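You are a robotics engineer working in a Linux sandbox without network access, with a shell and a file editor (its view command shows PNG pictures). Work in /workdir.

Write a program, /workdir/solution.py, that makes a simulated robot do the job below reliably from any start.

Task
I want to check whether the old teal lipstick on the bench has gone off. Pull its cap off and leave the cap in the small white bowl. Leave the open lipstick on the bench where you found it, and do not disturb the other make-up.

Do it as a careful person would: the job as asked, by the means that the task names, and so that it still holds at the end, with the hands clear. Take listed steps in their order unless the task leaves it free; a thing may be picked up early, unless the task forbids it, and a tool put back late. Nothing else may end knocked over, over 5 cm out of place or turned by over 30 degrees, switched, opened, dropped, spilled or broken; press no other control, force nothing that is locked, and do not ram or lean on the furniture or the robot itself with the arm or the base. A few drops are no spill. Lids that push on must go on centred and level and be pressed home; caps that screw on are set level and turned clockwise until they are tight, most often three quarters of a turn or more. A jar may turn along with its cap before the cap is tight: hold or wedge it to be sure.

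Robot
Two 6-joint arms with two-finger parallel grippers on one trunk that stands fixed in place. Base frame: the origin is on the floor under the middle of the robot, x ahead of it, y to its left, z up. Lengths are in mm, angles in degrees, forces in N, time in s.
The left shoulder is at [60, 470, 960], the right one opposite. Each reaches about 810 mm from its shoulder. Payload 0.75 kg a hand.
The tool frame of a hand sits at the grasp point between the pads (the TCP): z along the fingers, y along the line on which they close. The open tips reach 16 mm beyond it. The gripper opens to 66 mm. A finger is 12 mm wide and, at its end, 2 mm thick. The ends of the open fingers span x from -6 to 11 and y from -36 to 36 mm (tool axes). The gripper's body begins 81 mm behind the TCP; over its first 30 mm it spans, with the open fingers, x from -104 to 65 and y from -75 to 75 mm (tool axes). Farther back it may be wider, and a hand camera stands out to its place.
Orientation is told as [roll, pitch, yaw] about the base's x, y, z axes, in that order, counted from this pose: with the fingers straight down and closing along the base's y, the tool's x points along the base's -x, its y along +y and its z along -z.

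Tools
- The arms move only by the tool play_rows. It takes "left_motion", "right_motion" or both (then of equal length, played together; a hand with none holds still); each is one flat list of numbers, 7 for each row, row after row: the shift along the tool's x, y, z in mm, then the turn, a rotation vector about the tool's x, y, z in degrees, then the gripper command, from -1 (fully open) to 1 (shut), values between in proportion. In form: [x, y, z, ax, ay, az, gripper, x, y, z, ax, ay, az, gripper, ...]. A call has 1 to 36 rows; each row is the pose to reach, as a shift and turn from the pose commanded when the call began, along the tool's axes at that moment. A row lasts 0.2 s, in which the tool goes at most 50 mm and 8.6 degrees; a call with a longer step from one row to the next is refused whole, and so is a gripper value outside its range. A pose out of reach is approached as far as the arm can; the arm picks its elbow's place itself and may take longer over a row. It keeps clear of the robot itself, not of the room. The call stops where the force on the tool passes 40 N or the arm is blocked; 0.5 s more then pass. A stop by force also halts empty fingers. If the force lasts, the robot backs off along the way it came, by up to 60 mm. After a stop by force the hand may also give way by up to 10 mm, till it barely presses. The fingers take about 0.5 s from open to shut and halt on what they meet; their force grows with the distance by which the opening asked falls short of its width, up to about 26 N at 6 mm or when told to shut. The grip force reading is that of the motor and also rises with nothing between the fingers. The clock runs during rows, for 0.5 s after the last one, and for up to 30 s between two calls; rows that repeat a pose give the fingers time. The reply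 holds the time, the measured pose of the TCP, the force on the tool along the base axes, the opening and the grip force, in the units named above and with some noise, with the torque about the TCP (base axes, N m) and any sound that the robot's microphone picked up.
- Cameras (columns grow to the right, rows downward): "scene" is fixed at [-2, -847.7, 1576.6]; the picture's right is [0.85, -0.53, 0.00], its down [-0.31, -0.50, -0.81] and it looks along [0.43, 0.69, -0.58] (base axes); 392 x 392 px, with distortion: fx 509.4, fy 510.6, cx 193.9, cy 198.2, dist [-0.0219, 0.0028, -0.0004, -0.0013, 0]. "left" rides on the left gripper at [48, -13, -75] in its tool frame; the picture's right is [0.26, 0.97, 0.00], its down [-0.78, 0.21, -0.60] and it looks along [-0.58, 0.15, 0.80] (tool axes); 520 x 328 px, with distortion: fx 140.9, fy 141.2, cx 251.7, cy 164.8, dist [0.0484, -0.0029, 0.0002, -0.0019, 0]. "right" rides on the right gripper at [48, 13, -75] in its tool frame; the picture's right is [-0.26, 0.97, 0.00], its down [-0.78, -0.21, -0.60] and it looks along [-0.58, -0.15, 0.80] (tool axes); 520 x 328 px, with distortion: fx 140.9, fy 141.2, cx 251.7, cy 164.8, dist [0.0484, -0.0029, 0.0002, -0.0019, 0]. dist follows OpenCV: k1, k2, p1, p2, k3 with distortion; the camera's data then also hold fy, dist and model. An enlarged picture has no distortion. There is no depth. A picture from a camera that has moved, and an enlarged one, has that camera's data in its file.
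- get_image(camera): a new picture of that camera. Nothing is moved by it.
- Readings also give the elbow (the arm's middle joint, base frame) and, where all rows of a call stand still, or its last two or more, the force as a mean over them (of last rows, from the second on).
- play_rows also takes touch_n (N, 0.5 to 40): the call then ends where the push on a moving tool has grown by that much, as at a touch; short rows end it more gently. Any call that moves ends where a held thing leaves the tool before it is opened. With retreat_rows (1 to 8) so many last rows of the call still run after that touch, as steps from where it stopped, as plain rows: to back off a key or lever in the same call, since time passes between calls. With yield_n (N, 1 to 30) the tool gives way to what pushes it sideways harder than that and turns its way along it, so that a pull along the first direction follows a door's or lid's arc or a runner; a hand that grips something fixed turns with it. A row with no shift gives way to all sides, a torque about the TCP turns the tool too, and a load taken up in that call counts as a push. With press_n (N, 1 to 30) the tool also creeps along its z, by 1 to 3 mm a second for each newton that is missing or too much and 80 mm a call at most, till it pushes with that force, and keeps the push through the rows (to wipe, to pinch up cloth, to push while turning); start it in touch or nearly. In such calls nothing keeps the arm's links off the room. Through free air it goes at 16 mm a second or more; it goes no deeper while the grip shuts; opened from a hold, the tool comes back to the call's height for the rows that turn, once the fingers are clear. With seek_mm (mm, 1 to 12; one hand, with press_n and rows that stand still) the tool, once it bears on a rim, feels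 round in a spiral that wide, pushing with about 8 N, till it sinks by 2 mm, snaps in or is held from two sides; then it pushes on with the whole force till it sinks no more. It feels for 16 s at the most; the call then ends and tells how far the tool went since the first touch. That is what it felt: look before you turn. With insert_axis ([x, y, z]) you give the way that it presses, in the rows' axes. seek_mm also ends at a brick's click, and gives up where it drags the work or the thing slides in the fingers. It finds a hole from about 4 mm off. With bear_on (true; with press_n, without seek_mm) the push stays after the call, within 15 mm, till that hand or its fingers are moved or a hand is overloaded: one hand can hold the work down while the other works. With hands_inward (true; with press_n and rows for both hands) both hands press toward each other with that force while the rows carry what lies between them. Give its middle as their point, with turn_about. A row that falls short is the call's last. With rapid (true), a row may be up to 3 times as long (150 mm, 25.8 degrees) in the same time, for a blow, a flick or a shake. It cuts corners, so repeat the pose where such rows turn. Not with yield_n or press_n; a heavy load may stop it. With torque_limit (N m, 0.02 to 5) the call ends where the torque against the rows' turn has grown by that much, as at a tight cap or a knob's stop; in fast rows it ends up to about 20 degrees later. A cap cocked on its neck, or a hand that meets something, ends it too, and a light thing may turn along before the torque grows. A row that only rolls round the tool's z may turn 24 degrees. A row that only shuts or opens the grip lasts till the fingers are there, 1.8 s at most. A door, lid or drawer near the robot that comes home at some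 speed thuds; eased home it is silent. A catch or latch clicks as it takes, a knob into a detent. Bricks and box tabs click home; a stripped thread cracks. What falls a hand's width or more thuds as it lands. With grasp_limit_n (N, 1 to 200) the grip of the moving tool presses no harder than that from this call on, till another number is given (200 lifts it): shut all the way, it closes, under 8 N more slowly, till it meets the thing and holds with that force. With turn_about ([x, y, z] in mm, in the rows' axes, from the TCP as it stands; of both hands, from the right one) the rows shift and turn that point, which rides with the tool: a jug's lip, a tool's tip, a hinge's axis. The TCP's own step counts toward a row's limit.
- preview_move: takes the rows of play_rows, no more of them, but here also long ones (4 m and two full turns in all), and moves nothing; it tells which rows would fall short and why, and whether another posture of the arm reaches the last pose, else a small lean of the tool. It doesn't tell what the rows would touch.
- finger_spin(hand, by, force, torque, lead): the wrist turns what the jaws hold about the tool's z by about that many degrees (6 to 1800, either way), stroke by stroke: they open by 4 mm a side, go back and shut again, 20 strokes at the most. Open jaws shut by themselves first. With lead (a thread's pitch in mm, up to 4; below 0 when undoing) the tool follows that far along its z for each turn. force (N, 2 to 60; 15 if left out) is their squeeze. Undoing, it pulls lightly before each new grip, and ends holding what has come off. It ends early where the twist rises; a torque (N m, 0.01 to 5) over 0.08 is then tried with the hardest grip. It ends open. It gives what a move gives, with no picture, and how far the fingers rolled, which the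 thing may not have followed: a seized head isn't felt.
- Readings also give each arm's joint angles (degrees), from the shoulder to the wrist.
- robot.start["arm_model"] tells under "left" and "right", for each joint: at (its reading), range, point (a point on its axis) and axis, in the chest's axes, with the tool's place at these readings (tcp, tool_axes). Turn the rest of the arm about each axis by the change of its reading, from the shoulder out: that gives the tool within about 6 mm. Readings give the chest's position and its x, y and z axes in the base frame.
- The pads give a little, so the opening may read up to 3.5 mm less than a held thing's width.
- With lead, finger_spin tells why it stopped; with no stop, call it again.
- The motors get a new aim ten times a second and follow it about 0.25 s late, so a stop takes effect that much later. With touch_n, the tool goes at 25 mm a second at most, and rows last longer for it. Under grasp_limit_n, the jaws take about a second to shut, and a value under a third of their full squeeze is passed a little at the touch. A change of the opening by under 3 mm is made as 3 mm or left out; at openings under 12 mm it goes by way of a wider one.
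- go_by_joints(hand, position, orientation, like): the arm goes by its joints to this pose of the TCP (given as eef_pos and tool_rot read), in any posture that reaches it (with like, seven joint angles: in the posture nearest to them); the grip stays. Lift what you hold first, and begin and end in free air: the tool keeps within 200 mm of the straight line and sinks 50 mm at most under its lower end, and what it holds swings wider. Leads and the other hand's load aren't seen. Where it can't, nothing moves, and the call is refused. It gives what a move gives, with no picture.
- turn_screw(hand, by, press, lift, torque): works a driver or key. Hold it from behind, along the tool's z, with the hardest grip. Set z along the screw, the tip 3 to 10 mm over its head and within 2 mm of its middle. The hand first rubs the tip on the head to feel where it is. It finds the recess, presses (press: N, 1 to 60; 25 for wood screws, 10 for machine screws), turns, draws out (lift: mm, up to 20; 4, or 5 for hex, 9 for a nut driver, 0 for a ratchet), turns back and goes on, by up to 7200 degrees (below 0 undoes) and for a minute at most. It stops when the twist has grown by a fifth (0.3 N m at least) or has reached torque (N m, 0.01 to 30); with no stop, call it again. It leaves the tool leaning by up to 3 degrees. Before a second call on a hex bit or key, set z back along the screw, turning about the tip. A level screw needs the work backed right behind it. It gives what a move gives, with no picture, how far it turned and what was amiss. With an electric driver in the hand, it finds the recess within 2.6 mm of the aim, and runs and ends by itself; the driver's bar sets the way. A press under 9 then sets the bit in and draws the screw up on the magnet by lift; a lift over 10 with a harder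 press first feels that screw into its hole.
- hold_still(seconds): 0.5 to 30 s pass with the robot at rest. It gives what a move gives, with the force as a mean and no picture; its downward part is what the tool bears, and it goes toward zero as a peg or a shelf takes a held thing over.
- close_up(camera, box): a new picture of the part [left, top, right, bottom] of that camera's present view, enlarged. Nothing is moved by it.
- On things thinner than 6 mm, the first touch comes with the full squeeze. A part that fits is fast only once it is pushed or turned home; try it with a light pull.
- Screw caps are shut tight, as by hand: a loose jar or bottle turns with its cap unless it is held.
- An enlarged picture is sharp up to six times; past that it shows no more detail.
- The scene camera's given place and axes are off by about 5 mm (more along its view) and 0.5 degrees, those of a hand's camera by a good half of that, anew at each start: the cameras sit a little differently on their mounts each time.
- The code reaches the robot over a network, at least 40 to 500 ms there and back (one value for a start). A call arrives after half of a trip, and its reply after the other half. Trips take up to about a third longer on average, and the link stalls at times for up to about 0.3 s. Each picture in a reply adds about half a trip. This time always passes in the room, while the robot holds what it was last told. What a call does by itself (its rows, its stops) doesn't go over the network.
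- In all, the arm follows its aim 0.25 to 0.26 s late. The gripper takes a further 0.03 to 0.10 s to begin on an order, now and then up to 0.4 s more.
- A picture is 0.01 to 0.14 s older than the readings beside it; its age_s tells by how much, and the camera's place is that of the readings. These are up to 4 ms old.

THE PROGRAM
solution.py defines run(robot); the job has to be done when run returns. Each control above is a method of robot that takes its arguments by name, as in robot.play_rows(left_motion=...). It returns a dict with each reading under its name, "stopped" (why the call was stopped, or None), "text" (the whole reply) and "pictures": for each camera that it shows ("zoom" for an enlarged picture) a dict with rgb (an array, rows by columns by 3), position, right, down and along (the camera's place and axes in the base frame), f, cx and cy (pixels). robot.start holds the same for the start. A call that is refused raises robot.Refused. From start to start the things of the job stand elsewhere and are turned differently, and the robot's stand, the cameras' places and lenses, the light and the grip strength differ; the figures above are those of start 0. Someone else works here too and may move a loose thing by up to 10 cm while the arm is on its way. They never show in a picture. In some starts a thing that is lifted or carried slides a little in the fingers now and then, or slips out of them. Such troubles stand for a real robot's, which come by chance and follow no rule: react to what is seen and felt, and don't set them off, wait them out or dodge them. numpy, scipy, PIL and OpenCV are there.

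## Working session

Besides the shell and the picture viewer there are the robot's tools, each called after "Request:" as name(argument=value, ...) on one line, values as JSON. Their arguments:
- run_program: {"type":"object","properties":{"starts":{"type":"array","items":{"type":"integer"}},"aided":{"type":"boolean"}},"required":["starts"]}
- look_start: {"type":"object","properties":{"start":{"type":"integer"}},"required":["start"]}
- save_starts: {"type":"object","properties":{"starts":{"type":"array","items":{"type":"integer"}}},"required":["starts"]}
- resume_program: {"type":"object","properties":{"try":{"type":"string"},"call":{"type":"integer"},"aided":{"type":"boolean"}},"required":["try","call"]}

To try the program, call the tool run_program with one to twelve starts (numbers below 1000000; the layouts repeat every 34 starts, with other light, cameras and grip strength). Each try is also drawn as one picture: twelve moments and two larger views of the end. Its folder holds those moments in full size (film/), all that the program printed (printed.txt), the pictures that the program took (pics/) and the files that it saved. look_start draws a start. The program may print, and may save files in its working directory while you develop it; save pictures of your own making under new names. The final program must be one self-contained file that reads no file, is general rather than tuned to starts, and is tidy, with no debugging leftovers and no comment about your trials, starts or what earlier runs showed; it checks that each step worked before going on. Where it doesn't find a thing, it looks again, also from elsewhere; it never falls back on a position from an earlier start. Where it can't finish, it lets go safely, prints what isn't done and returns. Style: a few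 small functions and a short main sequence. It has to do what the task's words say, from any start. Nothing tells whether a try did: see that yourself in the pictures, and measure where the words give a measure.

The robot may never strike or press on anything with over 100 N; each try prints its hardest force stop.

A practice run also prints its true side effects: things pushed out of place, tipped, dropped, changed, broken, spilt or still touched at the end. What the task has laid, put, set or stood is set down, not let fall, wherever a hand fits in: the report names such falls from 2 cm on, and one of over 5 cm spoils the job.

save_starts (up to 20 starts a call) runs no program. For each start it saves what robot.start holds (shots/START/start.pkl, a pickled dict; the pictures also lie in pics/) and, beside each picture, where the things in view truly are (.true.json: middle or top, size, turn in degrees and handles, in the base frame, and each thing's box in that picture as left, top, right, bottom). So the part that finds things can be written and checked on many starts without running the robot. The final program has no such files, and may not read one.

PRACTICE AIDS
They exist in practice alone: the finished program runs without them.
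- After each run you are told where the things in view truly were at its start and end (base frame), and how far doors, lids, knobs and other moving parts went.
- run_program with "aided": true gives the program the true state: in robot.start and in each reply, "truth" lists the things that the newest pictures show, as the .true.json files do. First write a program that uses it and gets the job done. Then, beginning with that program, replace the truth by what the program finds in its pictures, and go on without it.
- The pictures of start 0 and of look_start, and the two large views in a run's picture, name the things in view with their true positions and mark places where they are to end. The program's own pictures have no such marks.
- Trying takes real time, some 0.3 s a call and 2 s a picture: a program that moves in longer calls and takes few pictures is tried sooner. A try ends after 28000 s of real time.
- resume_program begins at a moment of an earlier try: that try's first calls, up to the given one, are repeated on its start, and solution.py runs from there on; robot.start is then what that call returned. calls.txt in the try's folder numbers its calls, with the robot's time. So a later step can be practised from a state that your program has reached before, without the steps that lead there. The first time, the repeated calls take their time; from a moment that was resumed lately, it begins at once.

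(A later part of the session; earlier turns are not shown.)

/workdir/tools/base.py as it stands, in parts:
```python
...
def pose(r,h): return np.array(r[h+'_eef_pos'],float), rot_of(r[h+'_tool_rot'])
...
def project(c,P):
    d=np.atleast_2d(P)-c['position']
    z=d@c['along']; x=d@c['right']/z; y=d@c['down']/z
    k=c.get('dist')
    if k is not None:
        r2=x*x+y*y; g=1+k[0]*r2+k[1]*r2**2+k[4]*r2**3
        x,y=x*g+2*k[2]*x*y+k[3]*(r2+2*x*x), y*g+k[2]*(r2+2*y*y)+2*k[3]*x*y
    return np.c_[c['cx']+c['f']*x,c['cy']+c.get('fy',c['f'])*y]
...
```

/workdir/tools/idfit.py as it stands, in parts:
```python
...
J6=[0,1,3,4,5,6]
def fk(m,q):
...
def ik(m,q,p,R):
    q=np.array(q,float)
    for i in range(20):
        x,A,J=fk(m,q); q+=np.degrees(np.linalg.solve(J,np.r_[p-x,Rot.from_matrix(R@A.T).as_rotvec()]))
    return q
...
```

View /workdir/view/a.png

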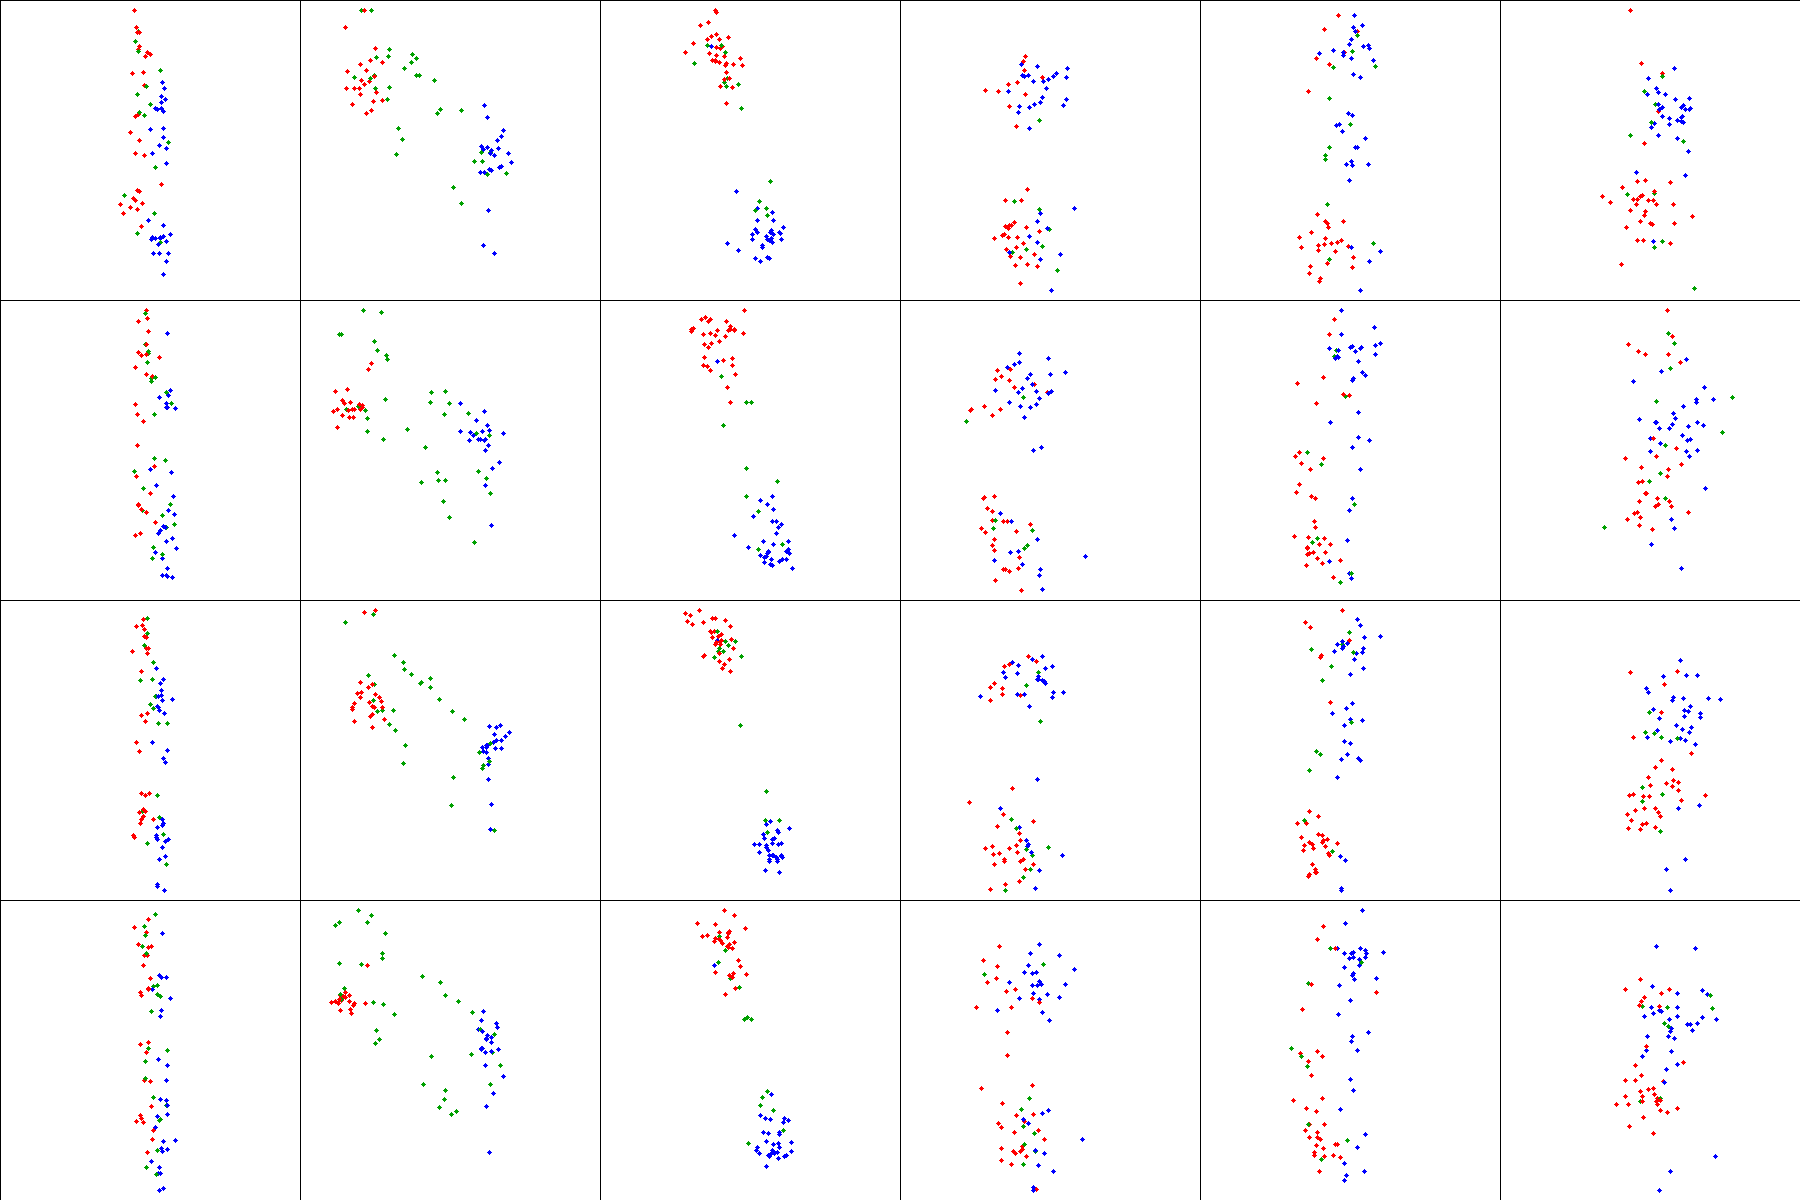

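```bash
cd /workdir; cat > tools/pullfit.py <<'E'
from idfit import *
np.set_printoptions(precision=2,suppress=True,linewidth=160)
log=pickle.load(open('runs/009_start8/log.pkl','rb'))
M=pickle.load(open('shots/8/start.pkl','rb'))['arm_model']
L=[l for l in log if l['tag'].startswith('pull')]
for h in('right','left'):
  m=M[h];p0,Ra=pose(L[0]['r'],h);q0=ik(m,np.array(L[0]['r'][h+'_joint angles'])[J6],p0,Ra)
  for k,l in enumerate(L):
    r=l['r'];p,R=pose(r,h);q=ik(m,q0,p,R);qc=ik(m,q0,p0+[0,0,6*k*(h=='right')],Ra);J=fk(m,q)[2]
    print(h,k,p,r[h+'_ft_force'],'dq',q-q0,'e',qc-q,'T',J.T@np.r_[np.array(r[h+'_ft_force'])/1000,r[h+'_torque']])
  print(J[2]/1000)
E
python3 tools/pullfit.py
```

```text
right 0 [539.9 -20.2 812.7] [6.7, -4.9, 4.4] dq [-0. -0.  0.  0.  0. -0.] e [0. 0. 0. 0. 0. 0.] T [-5.88 -3.55 -2.7   0.34 -2.09  0.02]
right 1 [538.8 -20.4 812.7] [18.3, 3.6, -0.8] dq [ 0.06 -0.15  0.13 -0.52  0.05  0.53] e [-0.06 -0.55 -0.02 -0.19  0.16  0.37] T [-7.07 -2.32 -4.76  0.73 -4.03  0.04]
right 2 [538.1 -21.1 812.6] [19.4, 3.9, -3.9] dq [ 0.06 -0.24  0.03 -1.6   0.31  1.55] e [-0.06 -1.14  0.17  0.17  0.12  0.25] T [-7.37 -0.47 -3.92  0.43 -4.25  0.03]
right 3 [537.  -22.  812.6] [25.6, 8.6, -8.0] dq [ 0.06 -0.41  0.08 -2.57  0.57  2.52] e [-0.06 -1.65  0.19  0.42  0.09  0.2 ] T [-7.88  1.07 -4.53  0.53 -5.24  0.08]
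right 4 [535.1 -23.1 812.8] [24.0, 7.1, -9.1] dq [ 0.07 -0.72  0.38 -3.41  0.84  3.21] e [-0.07 -2.   -0.08  0.52  0.06  0.44] T [-7.8   2.02 -3.63  0.18 -5.03 -0.02]
right 5 [533.9 -23.5 812.5] [26.4, 7.5, -11.7] dq [ 0.12 -0.83  0.44 -4.13  1.01  3.85] e [-0.12 -2.53 -0.13  0.5   0.14  0.75] T [-8.71  3.35 -3.32 -0.   -5.54  0.  ]
right 6 [531.9 -25.  812.9] [24.2, 7.5, -15.5] dq [ 0.11 -1.21  0.77 -5.14  1.35  4.75] e [-0.11 -2.79 -0.48  0.77  0.08  0.81] T [-7.69  5.96 -1.55 -0.45 -5.17 -0.05]
right 7 [530.9 -25.6 812.9] [27.2, 10.2, -18.0] dq [ 0.13 -1.32  0.77 -5.9   1.61  5.49] e [-0.13 -3.3  -0.53  0.78  0.1   1.03] T [-7.72  7.03 -1.71 -0.42 -5.6   0.01]
right 8 [529.6 -26.4 813.1] [27.3, 10.0, -19.8] dq [ 0.12 -1.49  0.86 -6.6   1.95  6.35] e [-0.12 -3.73 -0.69  0.73  0.06  1.13] T [-7.88  8.08 -1.17 -0.62 -5.72 -0.01]
[ 0.   -0.64 -0.36  0.1   0.   -0.  ]
left 0 [526.6  -2.2 754.6] [-1.8, 1.5, 4.1] dq [0. 0. 0. 0. 0. 0.] e [0. 0. 0. 0. 0. 0.] T [ 0.06 -2.56 -1.16  0.11 -0.04 -0.23]
left 1 [526.2  -2.5 754.9] [-2.4, 1.7, 3.6] dq [ 0.03 -0.03  0.   -0.03  0.07 -0.  ] e [-0.03  0.03 -0.    0.03 -0.07  0.  ] T [ 0.21 -2.18 -0.87  0.01 -0.01 -0.27]
left 2 [525.4  -3.4 754.9] [-3.4, 2.2, 4.1] dq [ 0.14 -0.02 -0.03 -0.05  0.07  0.03] e [-0.14  0.02  0.03  0.05 -0.07 -0.03] T [ 0.43 -2.32 -0.77  0.02  0.12 -0.27]
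left 3 [524.   -4.3 755. ] [-3.8, 1.3, 4.3] dq [ 0.28 -0.12  0.16  0.05 -0.01 -0.08] e [-0.28  0.12 -0.16 -0.05  0.01  0.08] T [ 1.07 -2.48 -0.89  0.05  0.24 -0.31]
left 4 [522.6  -6.  755. ] [-4.5, 1.2, 4.1] dq [ 0.47 -0.06  0.04 -0.02  0.03  0.01] e [-0.47  0.06 -0.04  0.02 -0.03 -0.01] T [ 1.42 -2.34 -0.76  0.03  0.29 -0.34]
left 5 [521.7  -6.7 755.1] [-5.2, 0.5, 3.9] dq [ 0.54 -0.05 -0.01 -0.06  0.17  0.04] e [-0.54  0.05  0.01  0.06 -0.17 -0.04] T [ 2.09 -2.1  -0.57  0.02  0.47 -0.34]
left 6 [519.4  -8.7 755.1] [-6.6, 0.4, 4.5] dq [ 0.81 -0.09  0.09 -0.    0.13  0.08] e [-0.81  0.09 -0.09  0.   -0.13 -0.08] T [ 2.84 -2.28 -0.49  0.02  0.74 -0.38]
left 7 [518.3  -9.6 755.1] [-6.3, 0.3, 4.0] dq [ 0.92 -0.11  0.13  0.02  0.13  0.13] e [-0.92  0.11 -0.13 -0.02 -0.13 -0.13] T [ 2.75 -2.04 -0.42 -0.01  0.69 -0.39]
left 8 [516.9 -11.1 755.3] [-6.1, -0.4, 5.3] dq [ 1.08 -0.07  0.   -0.07  0.25  0.35] e [-1.08  0.07 -0.    0.07 -0.25 -0.35] T [ 2.93 -3.07 -1.12  0.29  0.64 -0.32]
[-0.   -0.66 -0.36  0.09 -0.01  0.  ]
```

```bash
cd /workdir; cat > tools/tipview.py <<'E'
import sys; sys.path.insert(0,'tools')
from base import *
log=pickle.load(open('runs/009_start8/log.pkl','rb'))
ims=[]
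for l in log:
    if l['tag'] in('near','at') and l['cam']=='left' or l['tag']=='near':
        c=l['pic'];p,R=pose(l['r'],l['cam']);im=cv2.resize((255*(c['rgb']/255.)**.6).astype('u1'),None,fx=2,fy=2,interpolation=cv2.INTER_CUBIC)
        print(R.T@(c['position']-p))
        for s in(-1,1):
            P=np.array([[8.5+.21*30,s*48,-14],[8.5,s*35,16],[8.5,s*33,16],[-2.5,s*33,16],[-2.5-.37*30,s*36,-14]])
            u=project(c,p+P@R.T)*2+.5
            cv2.polylines(im,[np.round(u*16).astype('i4')],False,(255,0,0),1,cv2.LINE_AA,4)
        for t in l['truth']:
            if t['size'][0]==22 if 'size' in t else 0:
                for z in t['foot_top_z']:
                    a=np.linspace(0,6.283,40);u=project(c,np.c_[t['centre'][0]+11*np.cos(a),t['centre'][1]+11*np.sin(a),a*0+z])*2+.5
                    cv2.polylines(im,[np.round(u*16).astype('i4')],False,(0,255,0),1,cv2.LINE_AA,4)
        ims.append(im)
cv2.imwrite('view/a.png',np.vstack([np.hstack(ims[:2]),np.hstack([ims[2],ims[2]*0])])[...,::-1])
E
python3 tools/tipview.py
```

```text
[ 47.9831884   12.94989232 -74.98569143]
[ 48.69583221 -12.76380659 -75.64767787]
[ 49.50274377 -12.87256499 -75.68583374]
```

View /workdir/view/a.png

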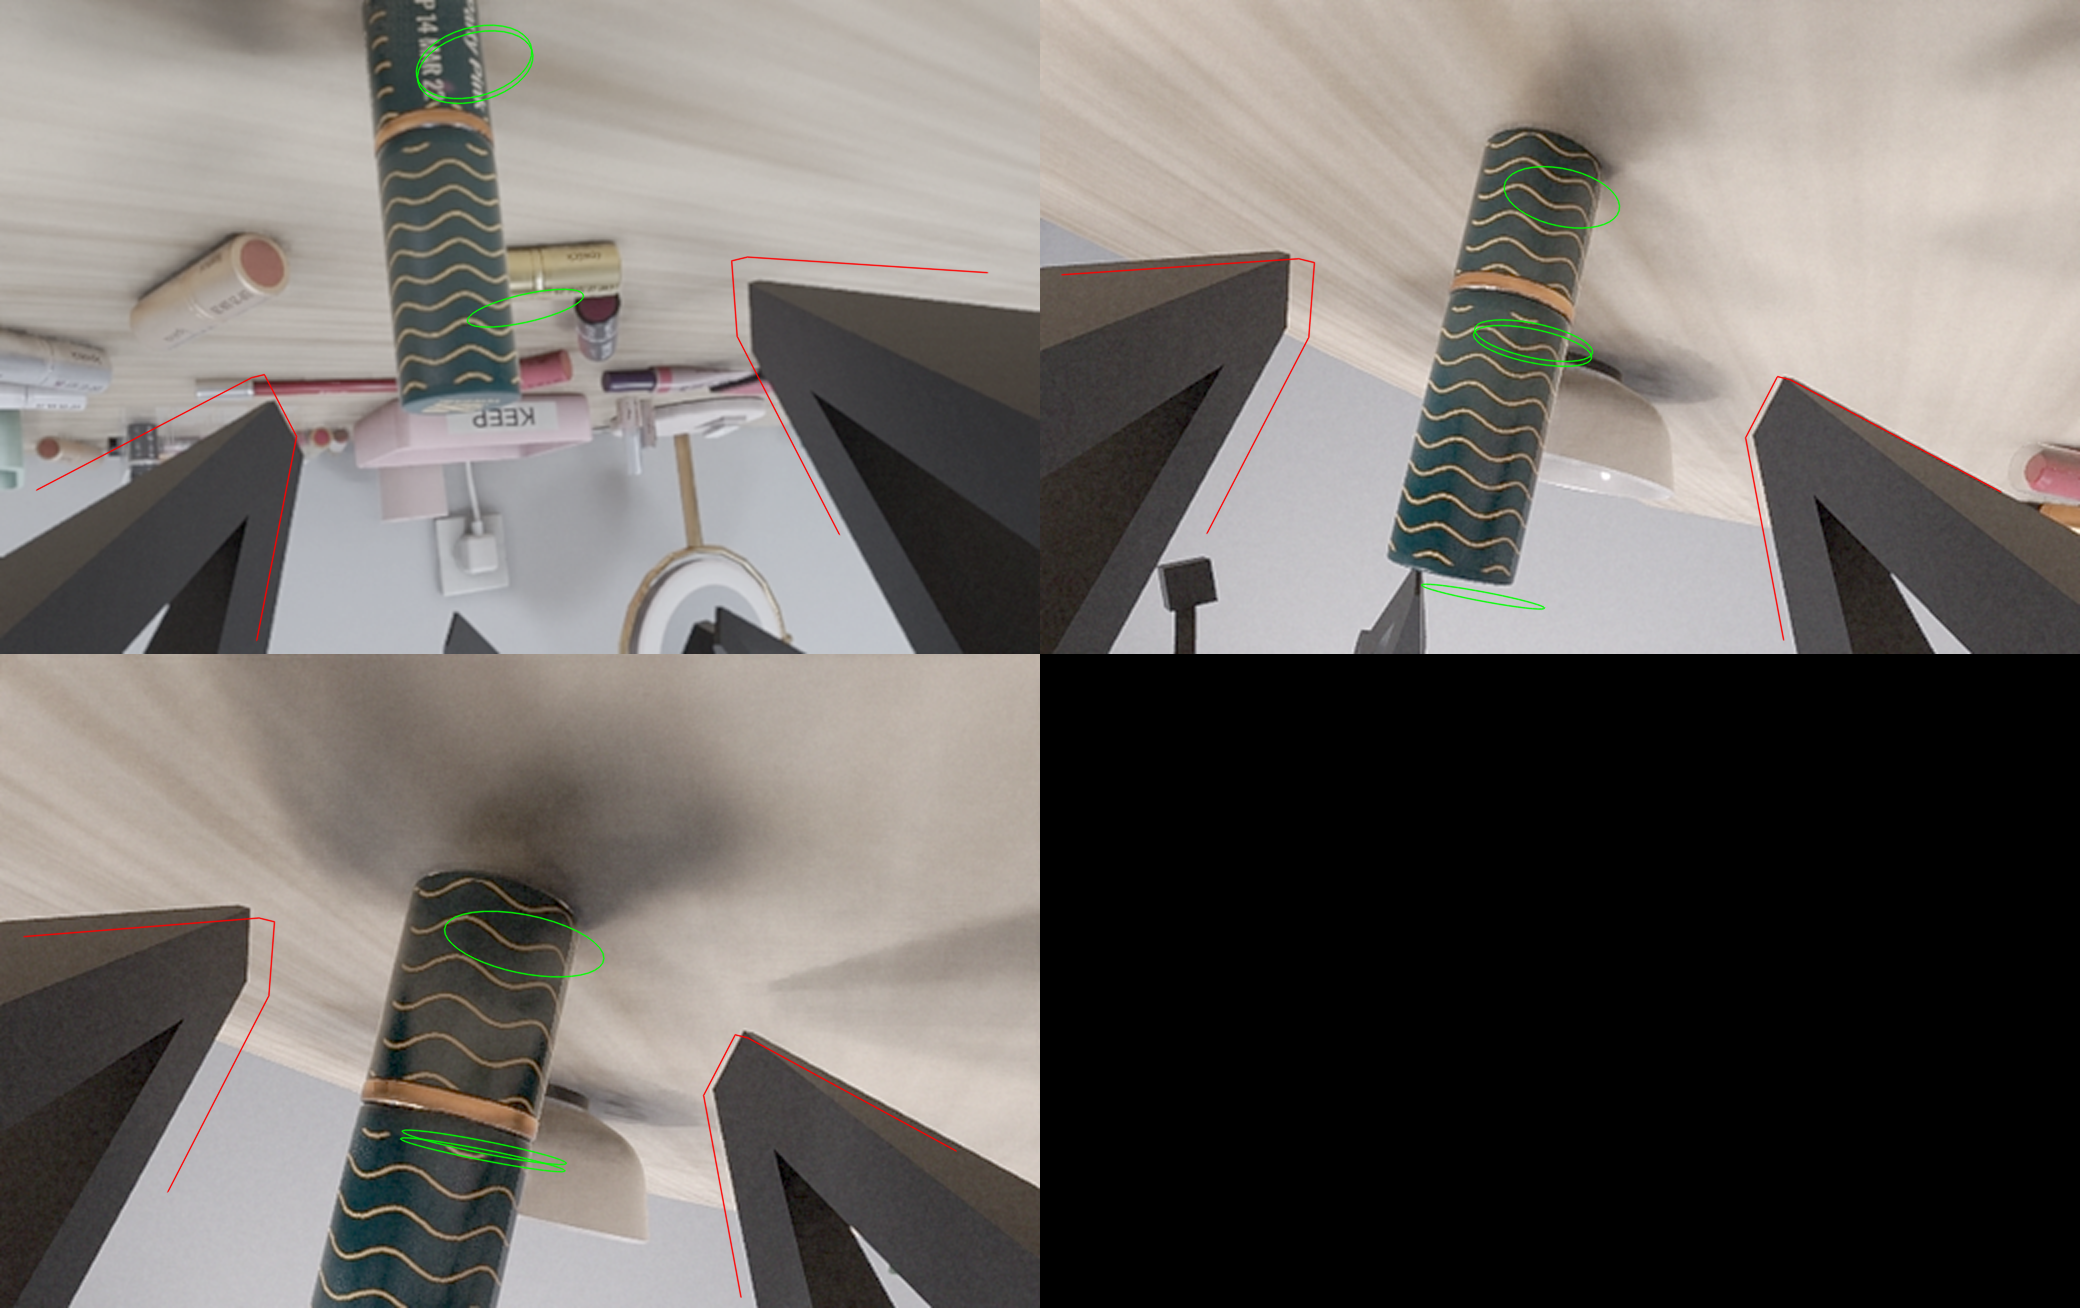

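```bash
cd /workdir; cat > tools/colstat.py <<'E'
import sys; sys.path.insert(0,'tools')
from base import *
import json
tiles=[]
for s in range(34):
    d=pickle.load(open(f'shots/{s}/start.pkl','rb'));c=d['pictures']['scene']
    T={t['name']:t for t in json.load(open(f'shots/{s}/pics/000_scene.true.json'))['things'] if t.get('tilt')==0}
    b=T['lipstick cap']['box'];im=c['rgb'];cx=(b[0]+b[2])//2
    cap=np.median(im[b[1]+2:b[3]-2,cx-2:cx+3].reshape(-1,3),0)
    w=np.median(im[b[3]+14:b[3]+30,cx-15:cx+15].reshape(-1,3),0)
    b2=T['small bowl']['box'];x,y=(b2[0]+b2[2])//2,(b2[1]+b2[3])//2
    bw=np.median(im[y-8:y+4,x-10:x+10].reshape(-1,3),0)
    g=im.reshape(-1,3).astype(float);dark=np.median(g[(g.sum(1)<200)&(g.sum(1)>90)],0)
    lg=lambda v:np.round([np.log(v[1]/v[0]),np.log(v[2]/v[0])],2)
    print(s,'cap',cap,lg(cap),'wood',w,lg(w),'bowl',bw,lg(bw),'dark',dark,lg(dark),'err',(project(c,T['lipstick cap']['centre'])[0]-[(b[0]+b[2])/2,(b[1]+b[3])/2]).round(1))
    tiles.append(cv2.resize(im[b[1]-8:b[1]+44,cx-16:cx+16],None,fx=5,fy=5,interpolation=cv2.INTER_NEAREST))
tiles+=[tiles[0]*0]*2
cv2.imwrite('view/a.png',np.vstack([np.hstack(tiles[i:i+12]) for i in(0,12,24)])[...,::-1])
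E
python3 tools/colstat.py
```

```text
0 cap [54.  63.5 56. ] [0.16 0.04] wood [222. 199. 174.] [-0.11 -0.24] bowl [240. 230. 225.] [-0.04 -0.06] dark [49. 48. 47.] [-0.02 -0.04] err [ 2.7 -1.6]
1 cap [48.  61.5 55.5] [0.25 0.15] wood [192. 176. 155.] [-0.09 -0.21] bowl [40.  37.5 36.5] [-0.06 -0.09] dark [49. 49. 49.] [0. 0.] err [5.8 3. ]
2 cap [54. 64. 56.] [0.17 0.04] wood [192. 176. 153.] [-0.09 -0.23] bowl [238. 232. 226.] [-0.03 -0.05] dark [45. 45. 44.] [ 0.   -0.02] err [-1.4  1.6]
3 cap [46.  51.5 44. ] [ 0.11 -0.04] wood [177. 153. 134.] [-0.15 -0.28] bowl [202. 186. 182.] [-0.08 -0.1 ] dark [46. 42. 41.] [-0.09 -0.12] err [-0.4 -3. ]
4 cap [41. 52. 44.] [0.24 0.07] wood [173. 156. 133.] [-0.1  -0.26] bowl [202. 194. 186.] [-0.04 -0.08] dark [54. 53. 50.] [-0.02 -0.08] err [-1.7  1.9]
5 cap [58. 61. 50.] [ 0.05 -0.15] wood [183. 160. 134.] [-0.13 -0.31] bowl [228. 213. 202.] [-0.07 -0.12] dark [57. 52. 48.] [-0.09 -0.17] err [-7.2 -4.3]
6 cap [36.5 46.5 42. ] [0.24 0.14] wood [159. 148. 133.] [-0.07 -0.18] bowl [200. 200. 201.] [0. 0.] dark [48. 46. 46.] [-0.04 -0.04] err [-0.1  0.1]
7 cap [62. 73. 67.] [0.16 0.08] wood [210. 195. 173.] [-0.07 -0.19] bowl [245. 243. 241.] [-0.01 -0.02] dark [40. 39. 38.] [-0.03 -0.05] err [1.8 2.1]
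8 cap [42.5 51.  48. ] [0.18 0.12] wood [175. 158. 146.] [-0.1  -0.18] bowl [197. 190. 193.] [-0.04 -0.02] dark [47. 47. 52.] [0.  0.1] err [-4.7  4.4]
9 cap [42.  52.  47.5] [0.21 0.12] wood [178. 160. 140.] [-0.11 -0.24] bowl [207. 201. 198.] [-0.03 -0.04] dark [53. 51. 51.] [-0.04 -0.04] err [ 1.  -5.6]
10 cap [53.5 66.  64. ] [0.21 0.18] wood [197. 190. 180.] [-0.04 -0.09] bowl [228. 234. 245.] [0.03 0.07] dark [43. 46. 48.] [0.07 0.11] err [3.6 1.2]
11 cap [47. 54. 51.] [0.14 0.08] wood [189. 170. 157.] [-0.11 -0.19] bowl [205.5 197.  202. ] [-0.04 -0.02] dark [46. 45. 50.] [-0.02  0.08] err [-2.5 -1.9]
12 cap [39.  50.5 51. ] [0.26 0.27] wood [164. 149. 140.] [-0.1  -0.16] bowl [194. 189. 197.] [-0.03  0.02] dark [37. 37. 43.] [0.   0.15] err [-2.3 -0.6]
13 cap [51. 64. 62.] [0.23 0.2 ] wood [194. 178. 165.] [-0.09 -0.16] bowl [239. 235. 239.] [-0.02  0.  ] dark [51. 49. 51.] [-0.04  0.  ] err [-0.9 -4.5]
14 cap [38. 47. 41.] [0.21 0.08] wood [154. 138. 120.] [-0.11 -0.25] bowl [202. 194. 193.] [-0.04 -0.05] dark [50. 46. 46.] [-0.08 -0.08] err [1.3 1.9]
15 cap [69. 77. 70.] [0.11 0.01] wood [211. 192. 173.] [-0.09 -0.2 ] bowl [235. 228. 226.] [-0.03 -0.04] dark [52. 50. 50.] [-0.04 -0.04] err [-1.6 -2.4]
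16 cap [55. 65. 59.] [0.17 0.07] wood [188. 171. 152.] [-0.09 -0.21] bowl [227. 220. 217.] [-0.03 -0.05] dark [46. 44. 44.] [-0.04 -0.04] err [-1.3  0.1]
17 cap [35. 46. 47.] [0.27 0.29] wood [152. 145. 140.] [-0.05 -0.08] bowl [198. 202. 217.] [0.02 0.09] dark [42. 45. 53.] [0.07 0.23] err [-2.3 -2.9]
18 cap [47. 53. 44.] [ 0.12 -0.07] wood [171. 154. 131.] [-0.1  -0.27] bowl [227. 220. 214.] [-0.03 -0.06] dark [47. 44. 41.] [-0.07 -0.14] err [-7.1 -6.2]
19 cap [43. 56. 52.] [0.26 0.19] wood [183. 168. 151.] [-0.09 -0.19] bowl [228. 223. 224.] [-0.02 -0.02] dark [49. 49. 48.] [ 0.   -0.02] err [ 3.4 -3.9]
20 cap [41. 50. 46.] [0.2  0.12] wood [164. 154. 141.] [-0.06 -0.15] bowl [194. 195. 199.] [0.01 0.03] dark [50. 51. 55.] [0.02 0.1 ] err [-1.7  1.2]
21 cap [50.  58.  51.5] [0.15 0.03] wood [195. 172. 151.] [-0.13 -0.26] bowl [229.5 217.  213.5] [-0.06 -0.07] dark [49. 45. 43.] [-0.09 -0.13] err [-4.3  1.8]
22 cap [37.5 48.  40.5] [0.25 0.08] wood [172. 158. 138.] [-0.08 -0.22] bowl [183. 181. 176.] [-0.01 -0.04] dark [52. 51. 52.] [-0.02  0.  ] err [-3.   2.7]
23 cap [59.5 65.5 57. ] [ 0.1  -0.04] wood [224. 205. 183.] [-0.09 -0.2 ] bowl [232. 224. 221.] [-0.04 -0.05] dark [53. 52. 53.] [-0.02  0.  ] err [0.8 0.7]
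24 cap [48. 57. 54.] [0.17 0.12] wood [168.  156.  138.5] [-0.07 -0.19] bowl [34. 32. 32.] [-0.06 -0.06] dark [44. 42. 42.] [-0.05 -0.05] err [-5.1 -0.5]
25 cap [45. 50. 42.] [ 0.11 -0.07] wood [181. 158. 135.] [-0.14 -0.29] bowl [204. 191. 184.] [-0.07 -0.1 ] dark [53. 50. 49.] [-0.06 -0.08] err [-3.7  3.6]
26 cap [43. 54. 50.] [0.23 0.15] wood [163. 146. 131.] [-0.11 -0.22] bowl [200. 193. 193.] [-0.04 -0.04] dark [50. 48. 49.] [-0.04 -0.02] err [3.5 1.7]
27 cap [69. 89. 81.] [0.25 0.16] wood [231. 215. 195.] [-0.07 -0.17] bowl [255. 254. 255.] [-0.  0.] dark [45. 44. 45.] [-0.02  0.  ] err [4.1 2.5]
28 cap [50. 61. 57.] [0.2  0.13] wood [162. 153. 139.] [-0.06 -0.15] bowl [194.5 196.  200. ] [0.01 0.03] dark [52. 54. 59.] [0.04 0.13] err [-2.3  2.6]
29 cap [57. 69. 60.] [0.19 0.05] wood [191. 178. 156.] [-0.07 -0.2 ] bowl [234. 233. 230.] [-0.   -0.02] dark [50. 50. 49.] [ 0.   -0.02] err [-3.4 -2.9]
30 cap [46. 57. 50.] [0.21 0.08] wood [170. 157. 136.] [-0.08 -0.22] bowl [202.  198.5 191.5] [-0.02 -0.05] dark [59. 60. 60.] [0.02 0.02] err [-1.6  0.8]
31 cap [59. 66. 59.] [0.11 0.  ] wood [196. 175. 155.] [-0.11 -0.23] bowl [227. 217. 213.] [-0.05 -0.06] dark [48. 44. 43.] [-0.09 -0.11] err [-2.8  2. ]
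32 cap [41.  48.  44.5] [0.16 0.08] wood [166. 148. 132.] [-0.11 -0.23] bowl [188.  180.  179.5] [-0.04 -0.05] dark [47. 47. 49.] [0.   0.04] err [-1.2 -3. ]
33 cap [44. 52. 48.] [0.17 0.09] wood [162. 151. 139.] [-0.07 -0.15] bowl [207.5 208.  212. ] [0.   0.02] dark [44. 44. 44.] [0. 0.] err [ 2.8 -2.5]
```

View /workdir/view/a.png

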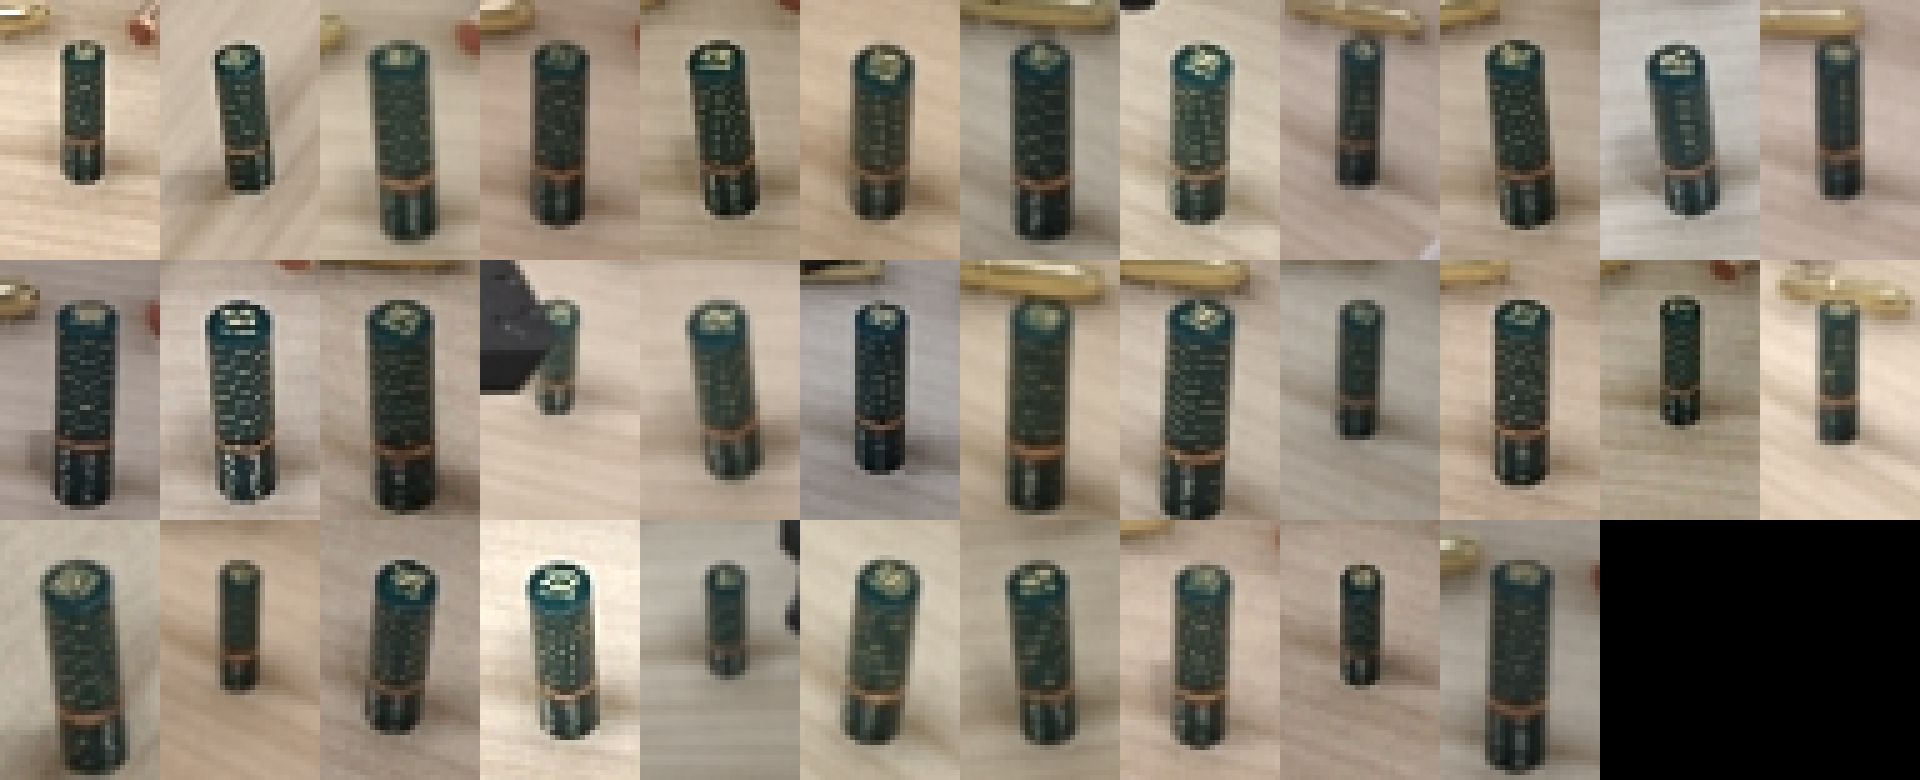

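```bash
cd /workdir; mkdir -p src; cat > src/10_vision.py <<'E'
"""Pull the cap off the standing teal lipstick and leave it in the white bowl.

The right hand takes the cap, the left one holds the base down on the bench.
Each hand finds its way with its own camera, since the arms' readings are only
roughly true.
"""
import cv2
import numpy as np
from scipy.ndimage import gaussian_filter1d, map_coordinates
from scipy.optimize import least_squares
from scipy.spatial.transform import Rotation

UP = np.array([0.0, 0.0, 1.0])
BENCH = 735.0                               # rough height, refined by the hand cameras
RADIUS, BASE, CAP = 11.0, 29.0, 46.0        # the lipstick
BOWL_RADIUS, BOWL_HEIGHT, BOWL_FLOOR = 49.5, 41.0, 6.0
# Outline of a fingertip as its hand's camera sees it: x, y beyond the half opening, z.
FINGER = np.array([[13.7, 13.0, -9.0], [8.5, 2.0, 16.0], [8.5, 1.0, 16.0],
                   [-2.5, 1.0, 16.0], [-11.8, 3.5, -9.0]])


def unit(v):
    return v / np.linalg.norm(v)


def turn(rotvec):
    return Rotation.from_rotvec(rotvec, degrees=True).as_matrix()


def project(pic, points):
    """Pixel places of points given in the base frame; NaN behind the camera."""
    d = points - pic["position"]
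    depth = d @ pic["along"]
    depth = np.where(depth > 10, depth, np.nan)
    x, y = d @ pic["right"] / depth, d @ pic["down"] / depth
    k1, k2, p1, p2, _ = pic.get("dist", np.zeros(5))
    r2 = np.minimum(x * x + y * y, 6)
    gain = 1 + k1 * r2 + k2 * r2 ** 2
    u = x * gain + 2 * p1 * x * y + p2 * (r2 + 2 * x * x)
    v = y * gain + 2 * p2 * x * y + p1 * (r2 + 2 * y * y)
    return np.stack([pic["cx"] + pic["f"] * u, pic["cy"] + pic.get("fy", pic["f"]) * v], -1)


def sample(image, uv, outside=np.nan):
    uv = np.nan_to_num(uv, nan=-9)
    return map_coordinates(image, [uv[..., 1], uv[..., 0]], order=1, cval=outside)


def ramp(value, low, high):
    return np.clip((value - low) / (high - low), 0, 1)


def pixels_per_mm(pic, point):
    return pic["f"] / max((point - pic["position"]) @ pic["along"], 30)


def tube_outline(eye, foot, axis, length):
    """The outline of a lipstick-sized tube as seen from eye."""
    height = (eye - foot) @ axis
    toward = eye - foot - height * axis
    limb = np.arccos(RADIUS / max(np.linalg.norm(toward), RADIUS + 1))
    toward = unit(toward)
    near = np.linspace(-1, 1, 14) * 0.85 * limb
    far = np.pi - np.linspace(-1, 1, 14) * 0.85 * (np.pi - limb)
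    side = np.linspace(2, length - 2, 24)
    angle = np.r_[near if height > 0 else far, np.full(24, limb),
                  (far if height > length else near)[::-1], np.full(24, -limb)]
    level = np.r_[np.zeros(14), side, np.full(14, length), side[::-1]]
    spokes = np.outer(np.cos(angle), toward) + np.outer(np.sin(angle), np.cross(axis, toward))
    return foot + RADIUS * spokes + np.outer(level, axis)


def find_edges(image, curve, reach):
    """Along each outward normal of a convex curve, find the best dark-to-light step."""
    normal = np.gradient(curve, axis=0)[:, ::-1] * [1, -1]
    normal /= np.linalg.norm(normal, axis=1, keepdims=True) + 1e-9
    normal *= np.sign(np.sum(normal * (curve - np.nanmean(curve, 0)), 1, keepdims=True))
    steps = np.arange(-reach - 2, reach + 2, 0.25)
    profile = sample(image, curve[:, None] + steps[:, None] * normal[:, None])
    slope = np.nan_to_num(gaussian_filter1d(profile, 4, order=1) * 4)
    best = np.argmax(slope * np.exp(-0.5 * (steps / (1.5 * reach)) ** 2), 1)
    return np.c_[curve + steps[best, None] * normal, normal, slope[np.arange(len(best)), best]]


def fit_outline(pic, image, curves, guess, spread, reach):
    """Fit curves(x) to the image's edges. Gives x and the share of the outline that matches."""
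    def misfit(x):
        places = project(pic, np.vstack(curves(x)))
        return np.nan_to_num(np.sum((places - edges[:, :2]) * edges[:, 2:4], 1), nan=99)

    x = guess = np.array(guess, float)
    for span in np.geomspace(max(reach, 3), 2.5, 6):
        edges = np.vstack([find_edges(image, project(pic, c), span) for c in curves(x)])
        weight = ramp(edges[:, 4], 1, 8)
        x = least_squares(lambda y: np.r_[weight * misfit(y), (y - guess) / spread], x,
                          loss="cauchy", f_scale=span / 4, max_nfev=15).x
    return x, np.mean((np.abs(misfit(x)) < 1.5) & (edges[:, 4] > 2))


def without_print(pic, near):
    """The red channel with thin light lines taken out, so that dark things have clean edges."""
    size = 2 * int(0.65 * pixels_per_mm(pic, near) + 1) + 1
    disc = cv2.getStructuringElement(cv2.MORPH_ELLIPSE, (size, size))
    return cv2.morphologyEx(pic["rgb"][..., 0], cv2.MORPH_OPEN, disc).astype(float)


def finger_outlines(position, axes, opening):
    """The outlines of both fingertips of a hand, in the base frame."""
    along = np.r_[np.linspace(0, 0.95, 12), np.linspace(2.1, 2.9, 8), np.linspace(3.05, 4, 12)]
    edge = np.stack([np.interp(along, range(len(FINGER)), c) for c in FINGER.T], 1)
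    edge[:, 1] += opening / 2
    return [position + (edge * [1, side, 1]) @ axes.T for side in (-1, 1)]
E
cat > tools/fitfinger.py <<'E'
import sys,pickle; sys.path.insert(0,'tools')
from base import pose
exec(open('src/10_vision.py').read())
np.set_printoptions(precision=2,suppress=True,linewidth=160)
D=[]
for s in range(34):
    d=pickle.load(open(f'shots/{s}/start.pkl','rb'))
    for h in('left','right'):
        c=d['pictures'][h];p,R=pose(d,h);im=c['rgb'][...,0].astype(float)
        x,q=fit_outline(c,im,lambda x:finger_outlines(p+R@x,R,66),[0,0,0],5,9)
        D.append((h,x,q,R.T@(c['position']-p),R.T@c['along']))
for h in('left','right'):
    X=np.array([d[1] for d in D if d[0]==h]);Q=np.array([d[2] for d in D if d[0]==h]);print(h,Q,np.median(X,0),X.std(0),np.abs(X).max(0),np.mean([d[3] for d in D if d[0]==h],0),np.std([d[3] for d in D if d[0]==h],0),np.mean([d[4] for d in D if d[0]==h],0),np.std([d[4] for d in D if d[0]==h],0))
E
python3 tools/fitfinger.py
```

```text
left [0.95 0.98 0.92 1.   1.   1.   0.92 1.   1.   1.   0.98 1.   0.98 1.   0.98 1.   1.   1.   0.95 1.   1.   1.   0.98 0.95 0.97 1.   1.   1.   1.   1.   1.
 1.   0.98 1.  ] [ 0.03 -0.24  0.63] [2.73 2.18 2.72] [6.21 4.1  7.45] [ 48.32 -12.82 -74.65] [0.82 0.89 0.19] [-0.58  0.15  0.8 ] [0. 0. 0.]
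right [0.61 1.   0.78 0.73 0.64 0.67 0.67 0.73 0.77 0.64 0.64 0.66 0.69 0.69 0.67 0.73 0.7  0.73 0.67 0.61 0.61 0.58 0.66 0.58 1.   0.61 0.7  0.64 0.72 0.64 0.62
 0.66 0.72 0.66] [-2.69  0.06  4.76] [ 4.5   2.12 11.  ] [12.58  4.76 37.  ] [ 48.27  12.77 -74.72] [0.37 0.36 0.19] [-0.58 -0.15  0.8 ] [0. 0. 0.]
```

```bash
cd /workdir; python3 - <<'E'
import sys,pickle; sys.path.insert(0,'tools')
from base import *
np.set_printoptions(precision=2,suppress=True,linewidth=160)
for s in range(12):
    d=pickle.load(open(f'shots/{s}/start.pkl','rb'))
    o=[]
    for h in('left','right'):
        c=d['pictures'][h];p,R=pose(d,h);o+=[R.T@(c['position']-p),(R.T@c['along'])*57.3, p-np.array(d['arm_model'][h]['tcp'])]
    print(s,*o)
for l in pickle.load(open('runs/009_start8/log.pkl','rb')):
    if l['cam']!='scene':
        c=l['pic'];p,R=pose(l['r'],l['cam']);print(l['tag'],l['cam'],R.T@(c['position']-p),(R.T@c['along'])*57.3)
E
```

```text
0 [ 47.65 -11.65 -74.39] [-33.12   8.81  45.92] [  0.    0.1 960.3] [ 49.09  12.72 -74.68] [-33.06  -8.72  45.99] [  0.1   0.1 960.2]
1 [ 47.1  -13.   -74.61] [-33.05   8.79  45.98] [  0.   -0.2 960.1] [ 48.72  13.25 -74.38] [-33.11  -8.66  45.95] [  0.1   0.  960.2]
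2 [ 48.92 -14.3  -73.84] [-33.07   8.71  45.97] [  0.1   0.2 959.9] [ 48.2   13.36 -74.46] [-33.09  -8.83  45.94] [  0.1   0.1 960.1]
3 [ 48.73 -13.43 -74.7 ] [-33.14   8.81  45.91] [ -0.1   0.  959.9] [ 47.83  12.66 -74.78] [-33.16  -8.67  45.92] [  0.    0.1 960. ]
4 [ 47.4  -13.83 -74.79] [-33.04   8.67  46.01] [ -0.1   0.  959.9] [ 47.97  13.3  -74.69] [-33.08  -8.77  45.95] [  0.   -0.2 960.1]
5 [ 47.22 -13.12 -74.61] [-33.07   8.76  45.96] [  0.   -0.1 960.1] [ 48.37  13.1  -74.69] [-33.07  -8.7   45.97] [  0.1   0.  960.1]
6 [ 47.07 -12.03 -74.56] [-33.03   8.72  46.  ] [  0.   0. 960.] [ 48.57  12.79 -74.91] [-32.97  -8.78  46.04] [  0.    0.1 960.1]
7 [ 48.43 -11.83 -74.49] [-33.04   8.79  45.98] [  0.    0.1 960.1] [ 48.53  12.56 -74.57] [-33.09  -8.74  45.96] [  0.   0. 960.]
8 [ 48.2  -11.43 -74.67] [-33.14   8.76  45.92] [ -0.1   0.  959.9] [ 48.73  12.53 -74.49] [-33.12  -8.85  45.91] [  0.1   0.  960.1]
9 [ 47.95 -13.85 -74.71] [-33.06   8.72  45.98] [ -0.2   0.2 959.9] [ 48.    12.93 -74.88] [-33.08  -8.73  45.97] [  0.1   0.2 960. ]
10 [ 48.49 -11.75 -74.75] [-33.     8.76  46.02] [  0.1   0.1 960. ] [ 48.7   12.78 -74.42] [-32.99  -8.79  46.01] [  0.   -0.1 960.1]
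11 [ 47.07 -13.17 -74.72] [-33.01   8.76  46.01] [  0.2  -0.1 960.2] [ 48.7   13.43 -74.58] [-33.01  -8.78  46.  ] [  0.1   0.  960.1]
far left [ 49.05 -12.33 -75.49] [-33.08   8.73  45.96]
far right [ 48.08  12.74 -74.33] [-33.16  -8.71  45.92]
near right [ 47.98  12.95 -74.99] [-33.08  -8.75  45.97]
near left [ 48.7  -12.76 -75.65] [-33.1    8.78  45.94]
at left [ 49.5  -12.87 -75.69] [-33.13   8.82  45.91]
shut left [ 49.13 -12.53 -75.46] [-33.1    8.78  45.94]
near2 right [ 48.36  12.97 -74.99] [-33.01  -8.8   46.  ]
at right [ 48.37  13.14 -74.72] [-33.04  -8.72  46.  ]
shut right [ 48.24  13.25 -74.84] [-33.05  -8.74  45.99]
pull0 left [ 48.79 -12.6  -75.98] [-33.11   8.78  45.93]
pull1 left [ 48.93 -12.78 -75.69] [-33.11   8.79  45.93]
pull2 left [ 49.14 -12.93 -75.47] [-33.1    8.77  45.94]
pull3 left [ 48.91 -12.4  -75.51] [-33.11   8.73  45.94]
pull4 left [ 49.28 -12.72 -75.93] [-33.09   8.77  45.95]
pull5 left [ 49.12 -12.77 -75.43] [-33.08   8.81  45.95]
pull6 left [ 48.79 -12.85 -75.64] [-33.1    8.76  45.95]
pull7 left [ 48.98 -12.67 -75.52] [-33.12   8.76  45.94]
pull8 left [ 49.37 -12.59 -75.6 ] [-33.14   8.78  45.91]
off right [ 48.39  13.08 -75.08] [-32.99  -8.71  46.04]
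```

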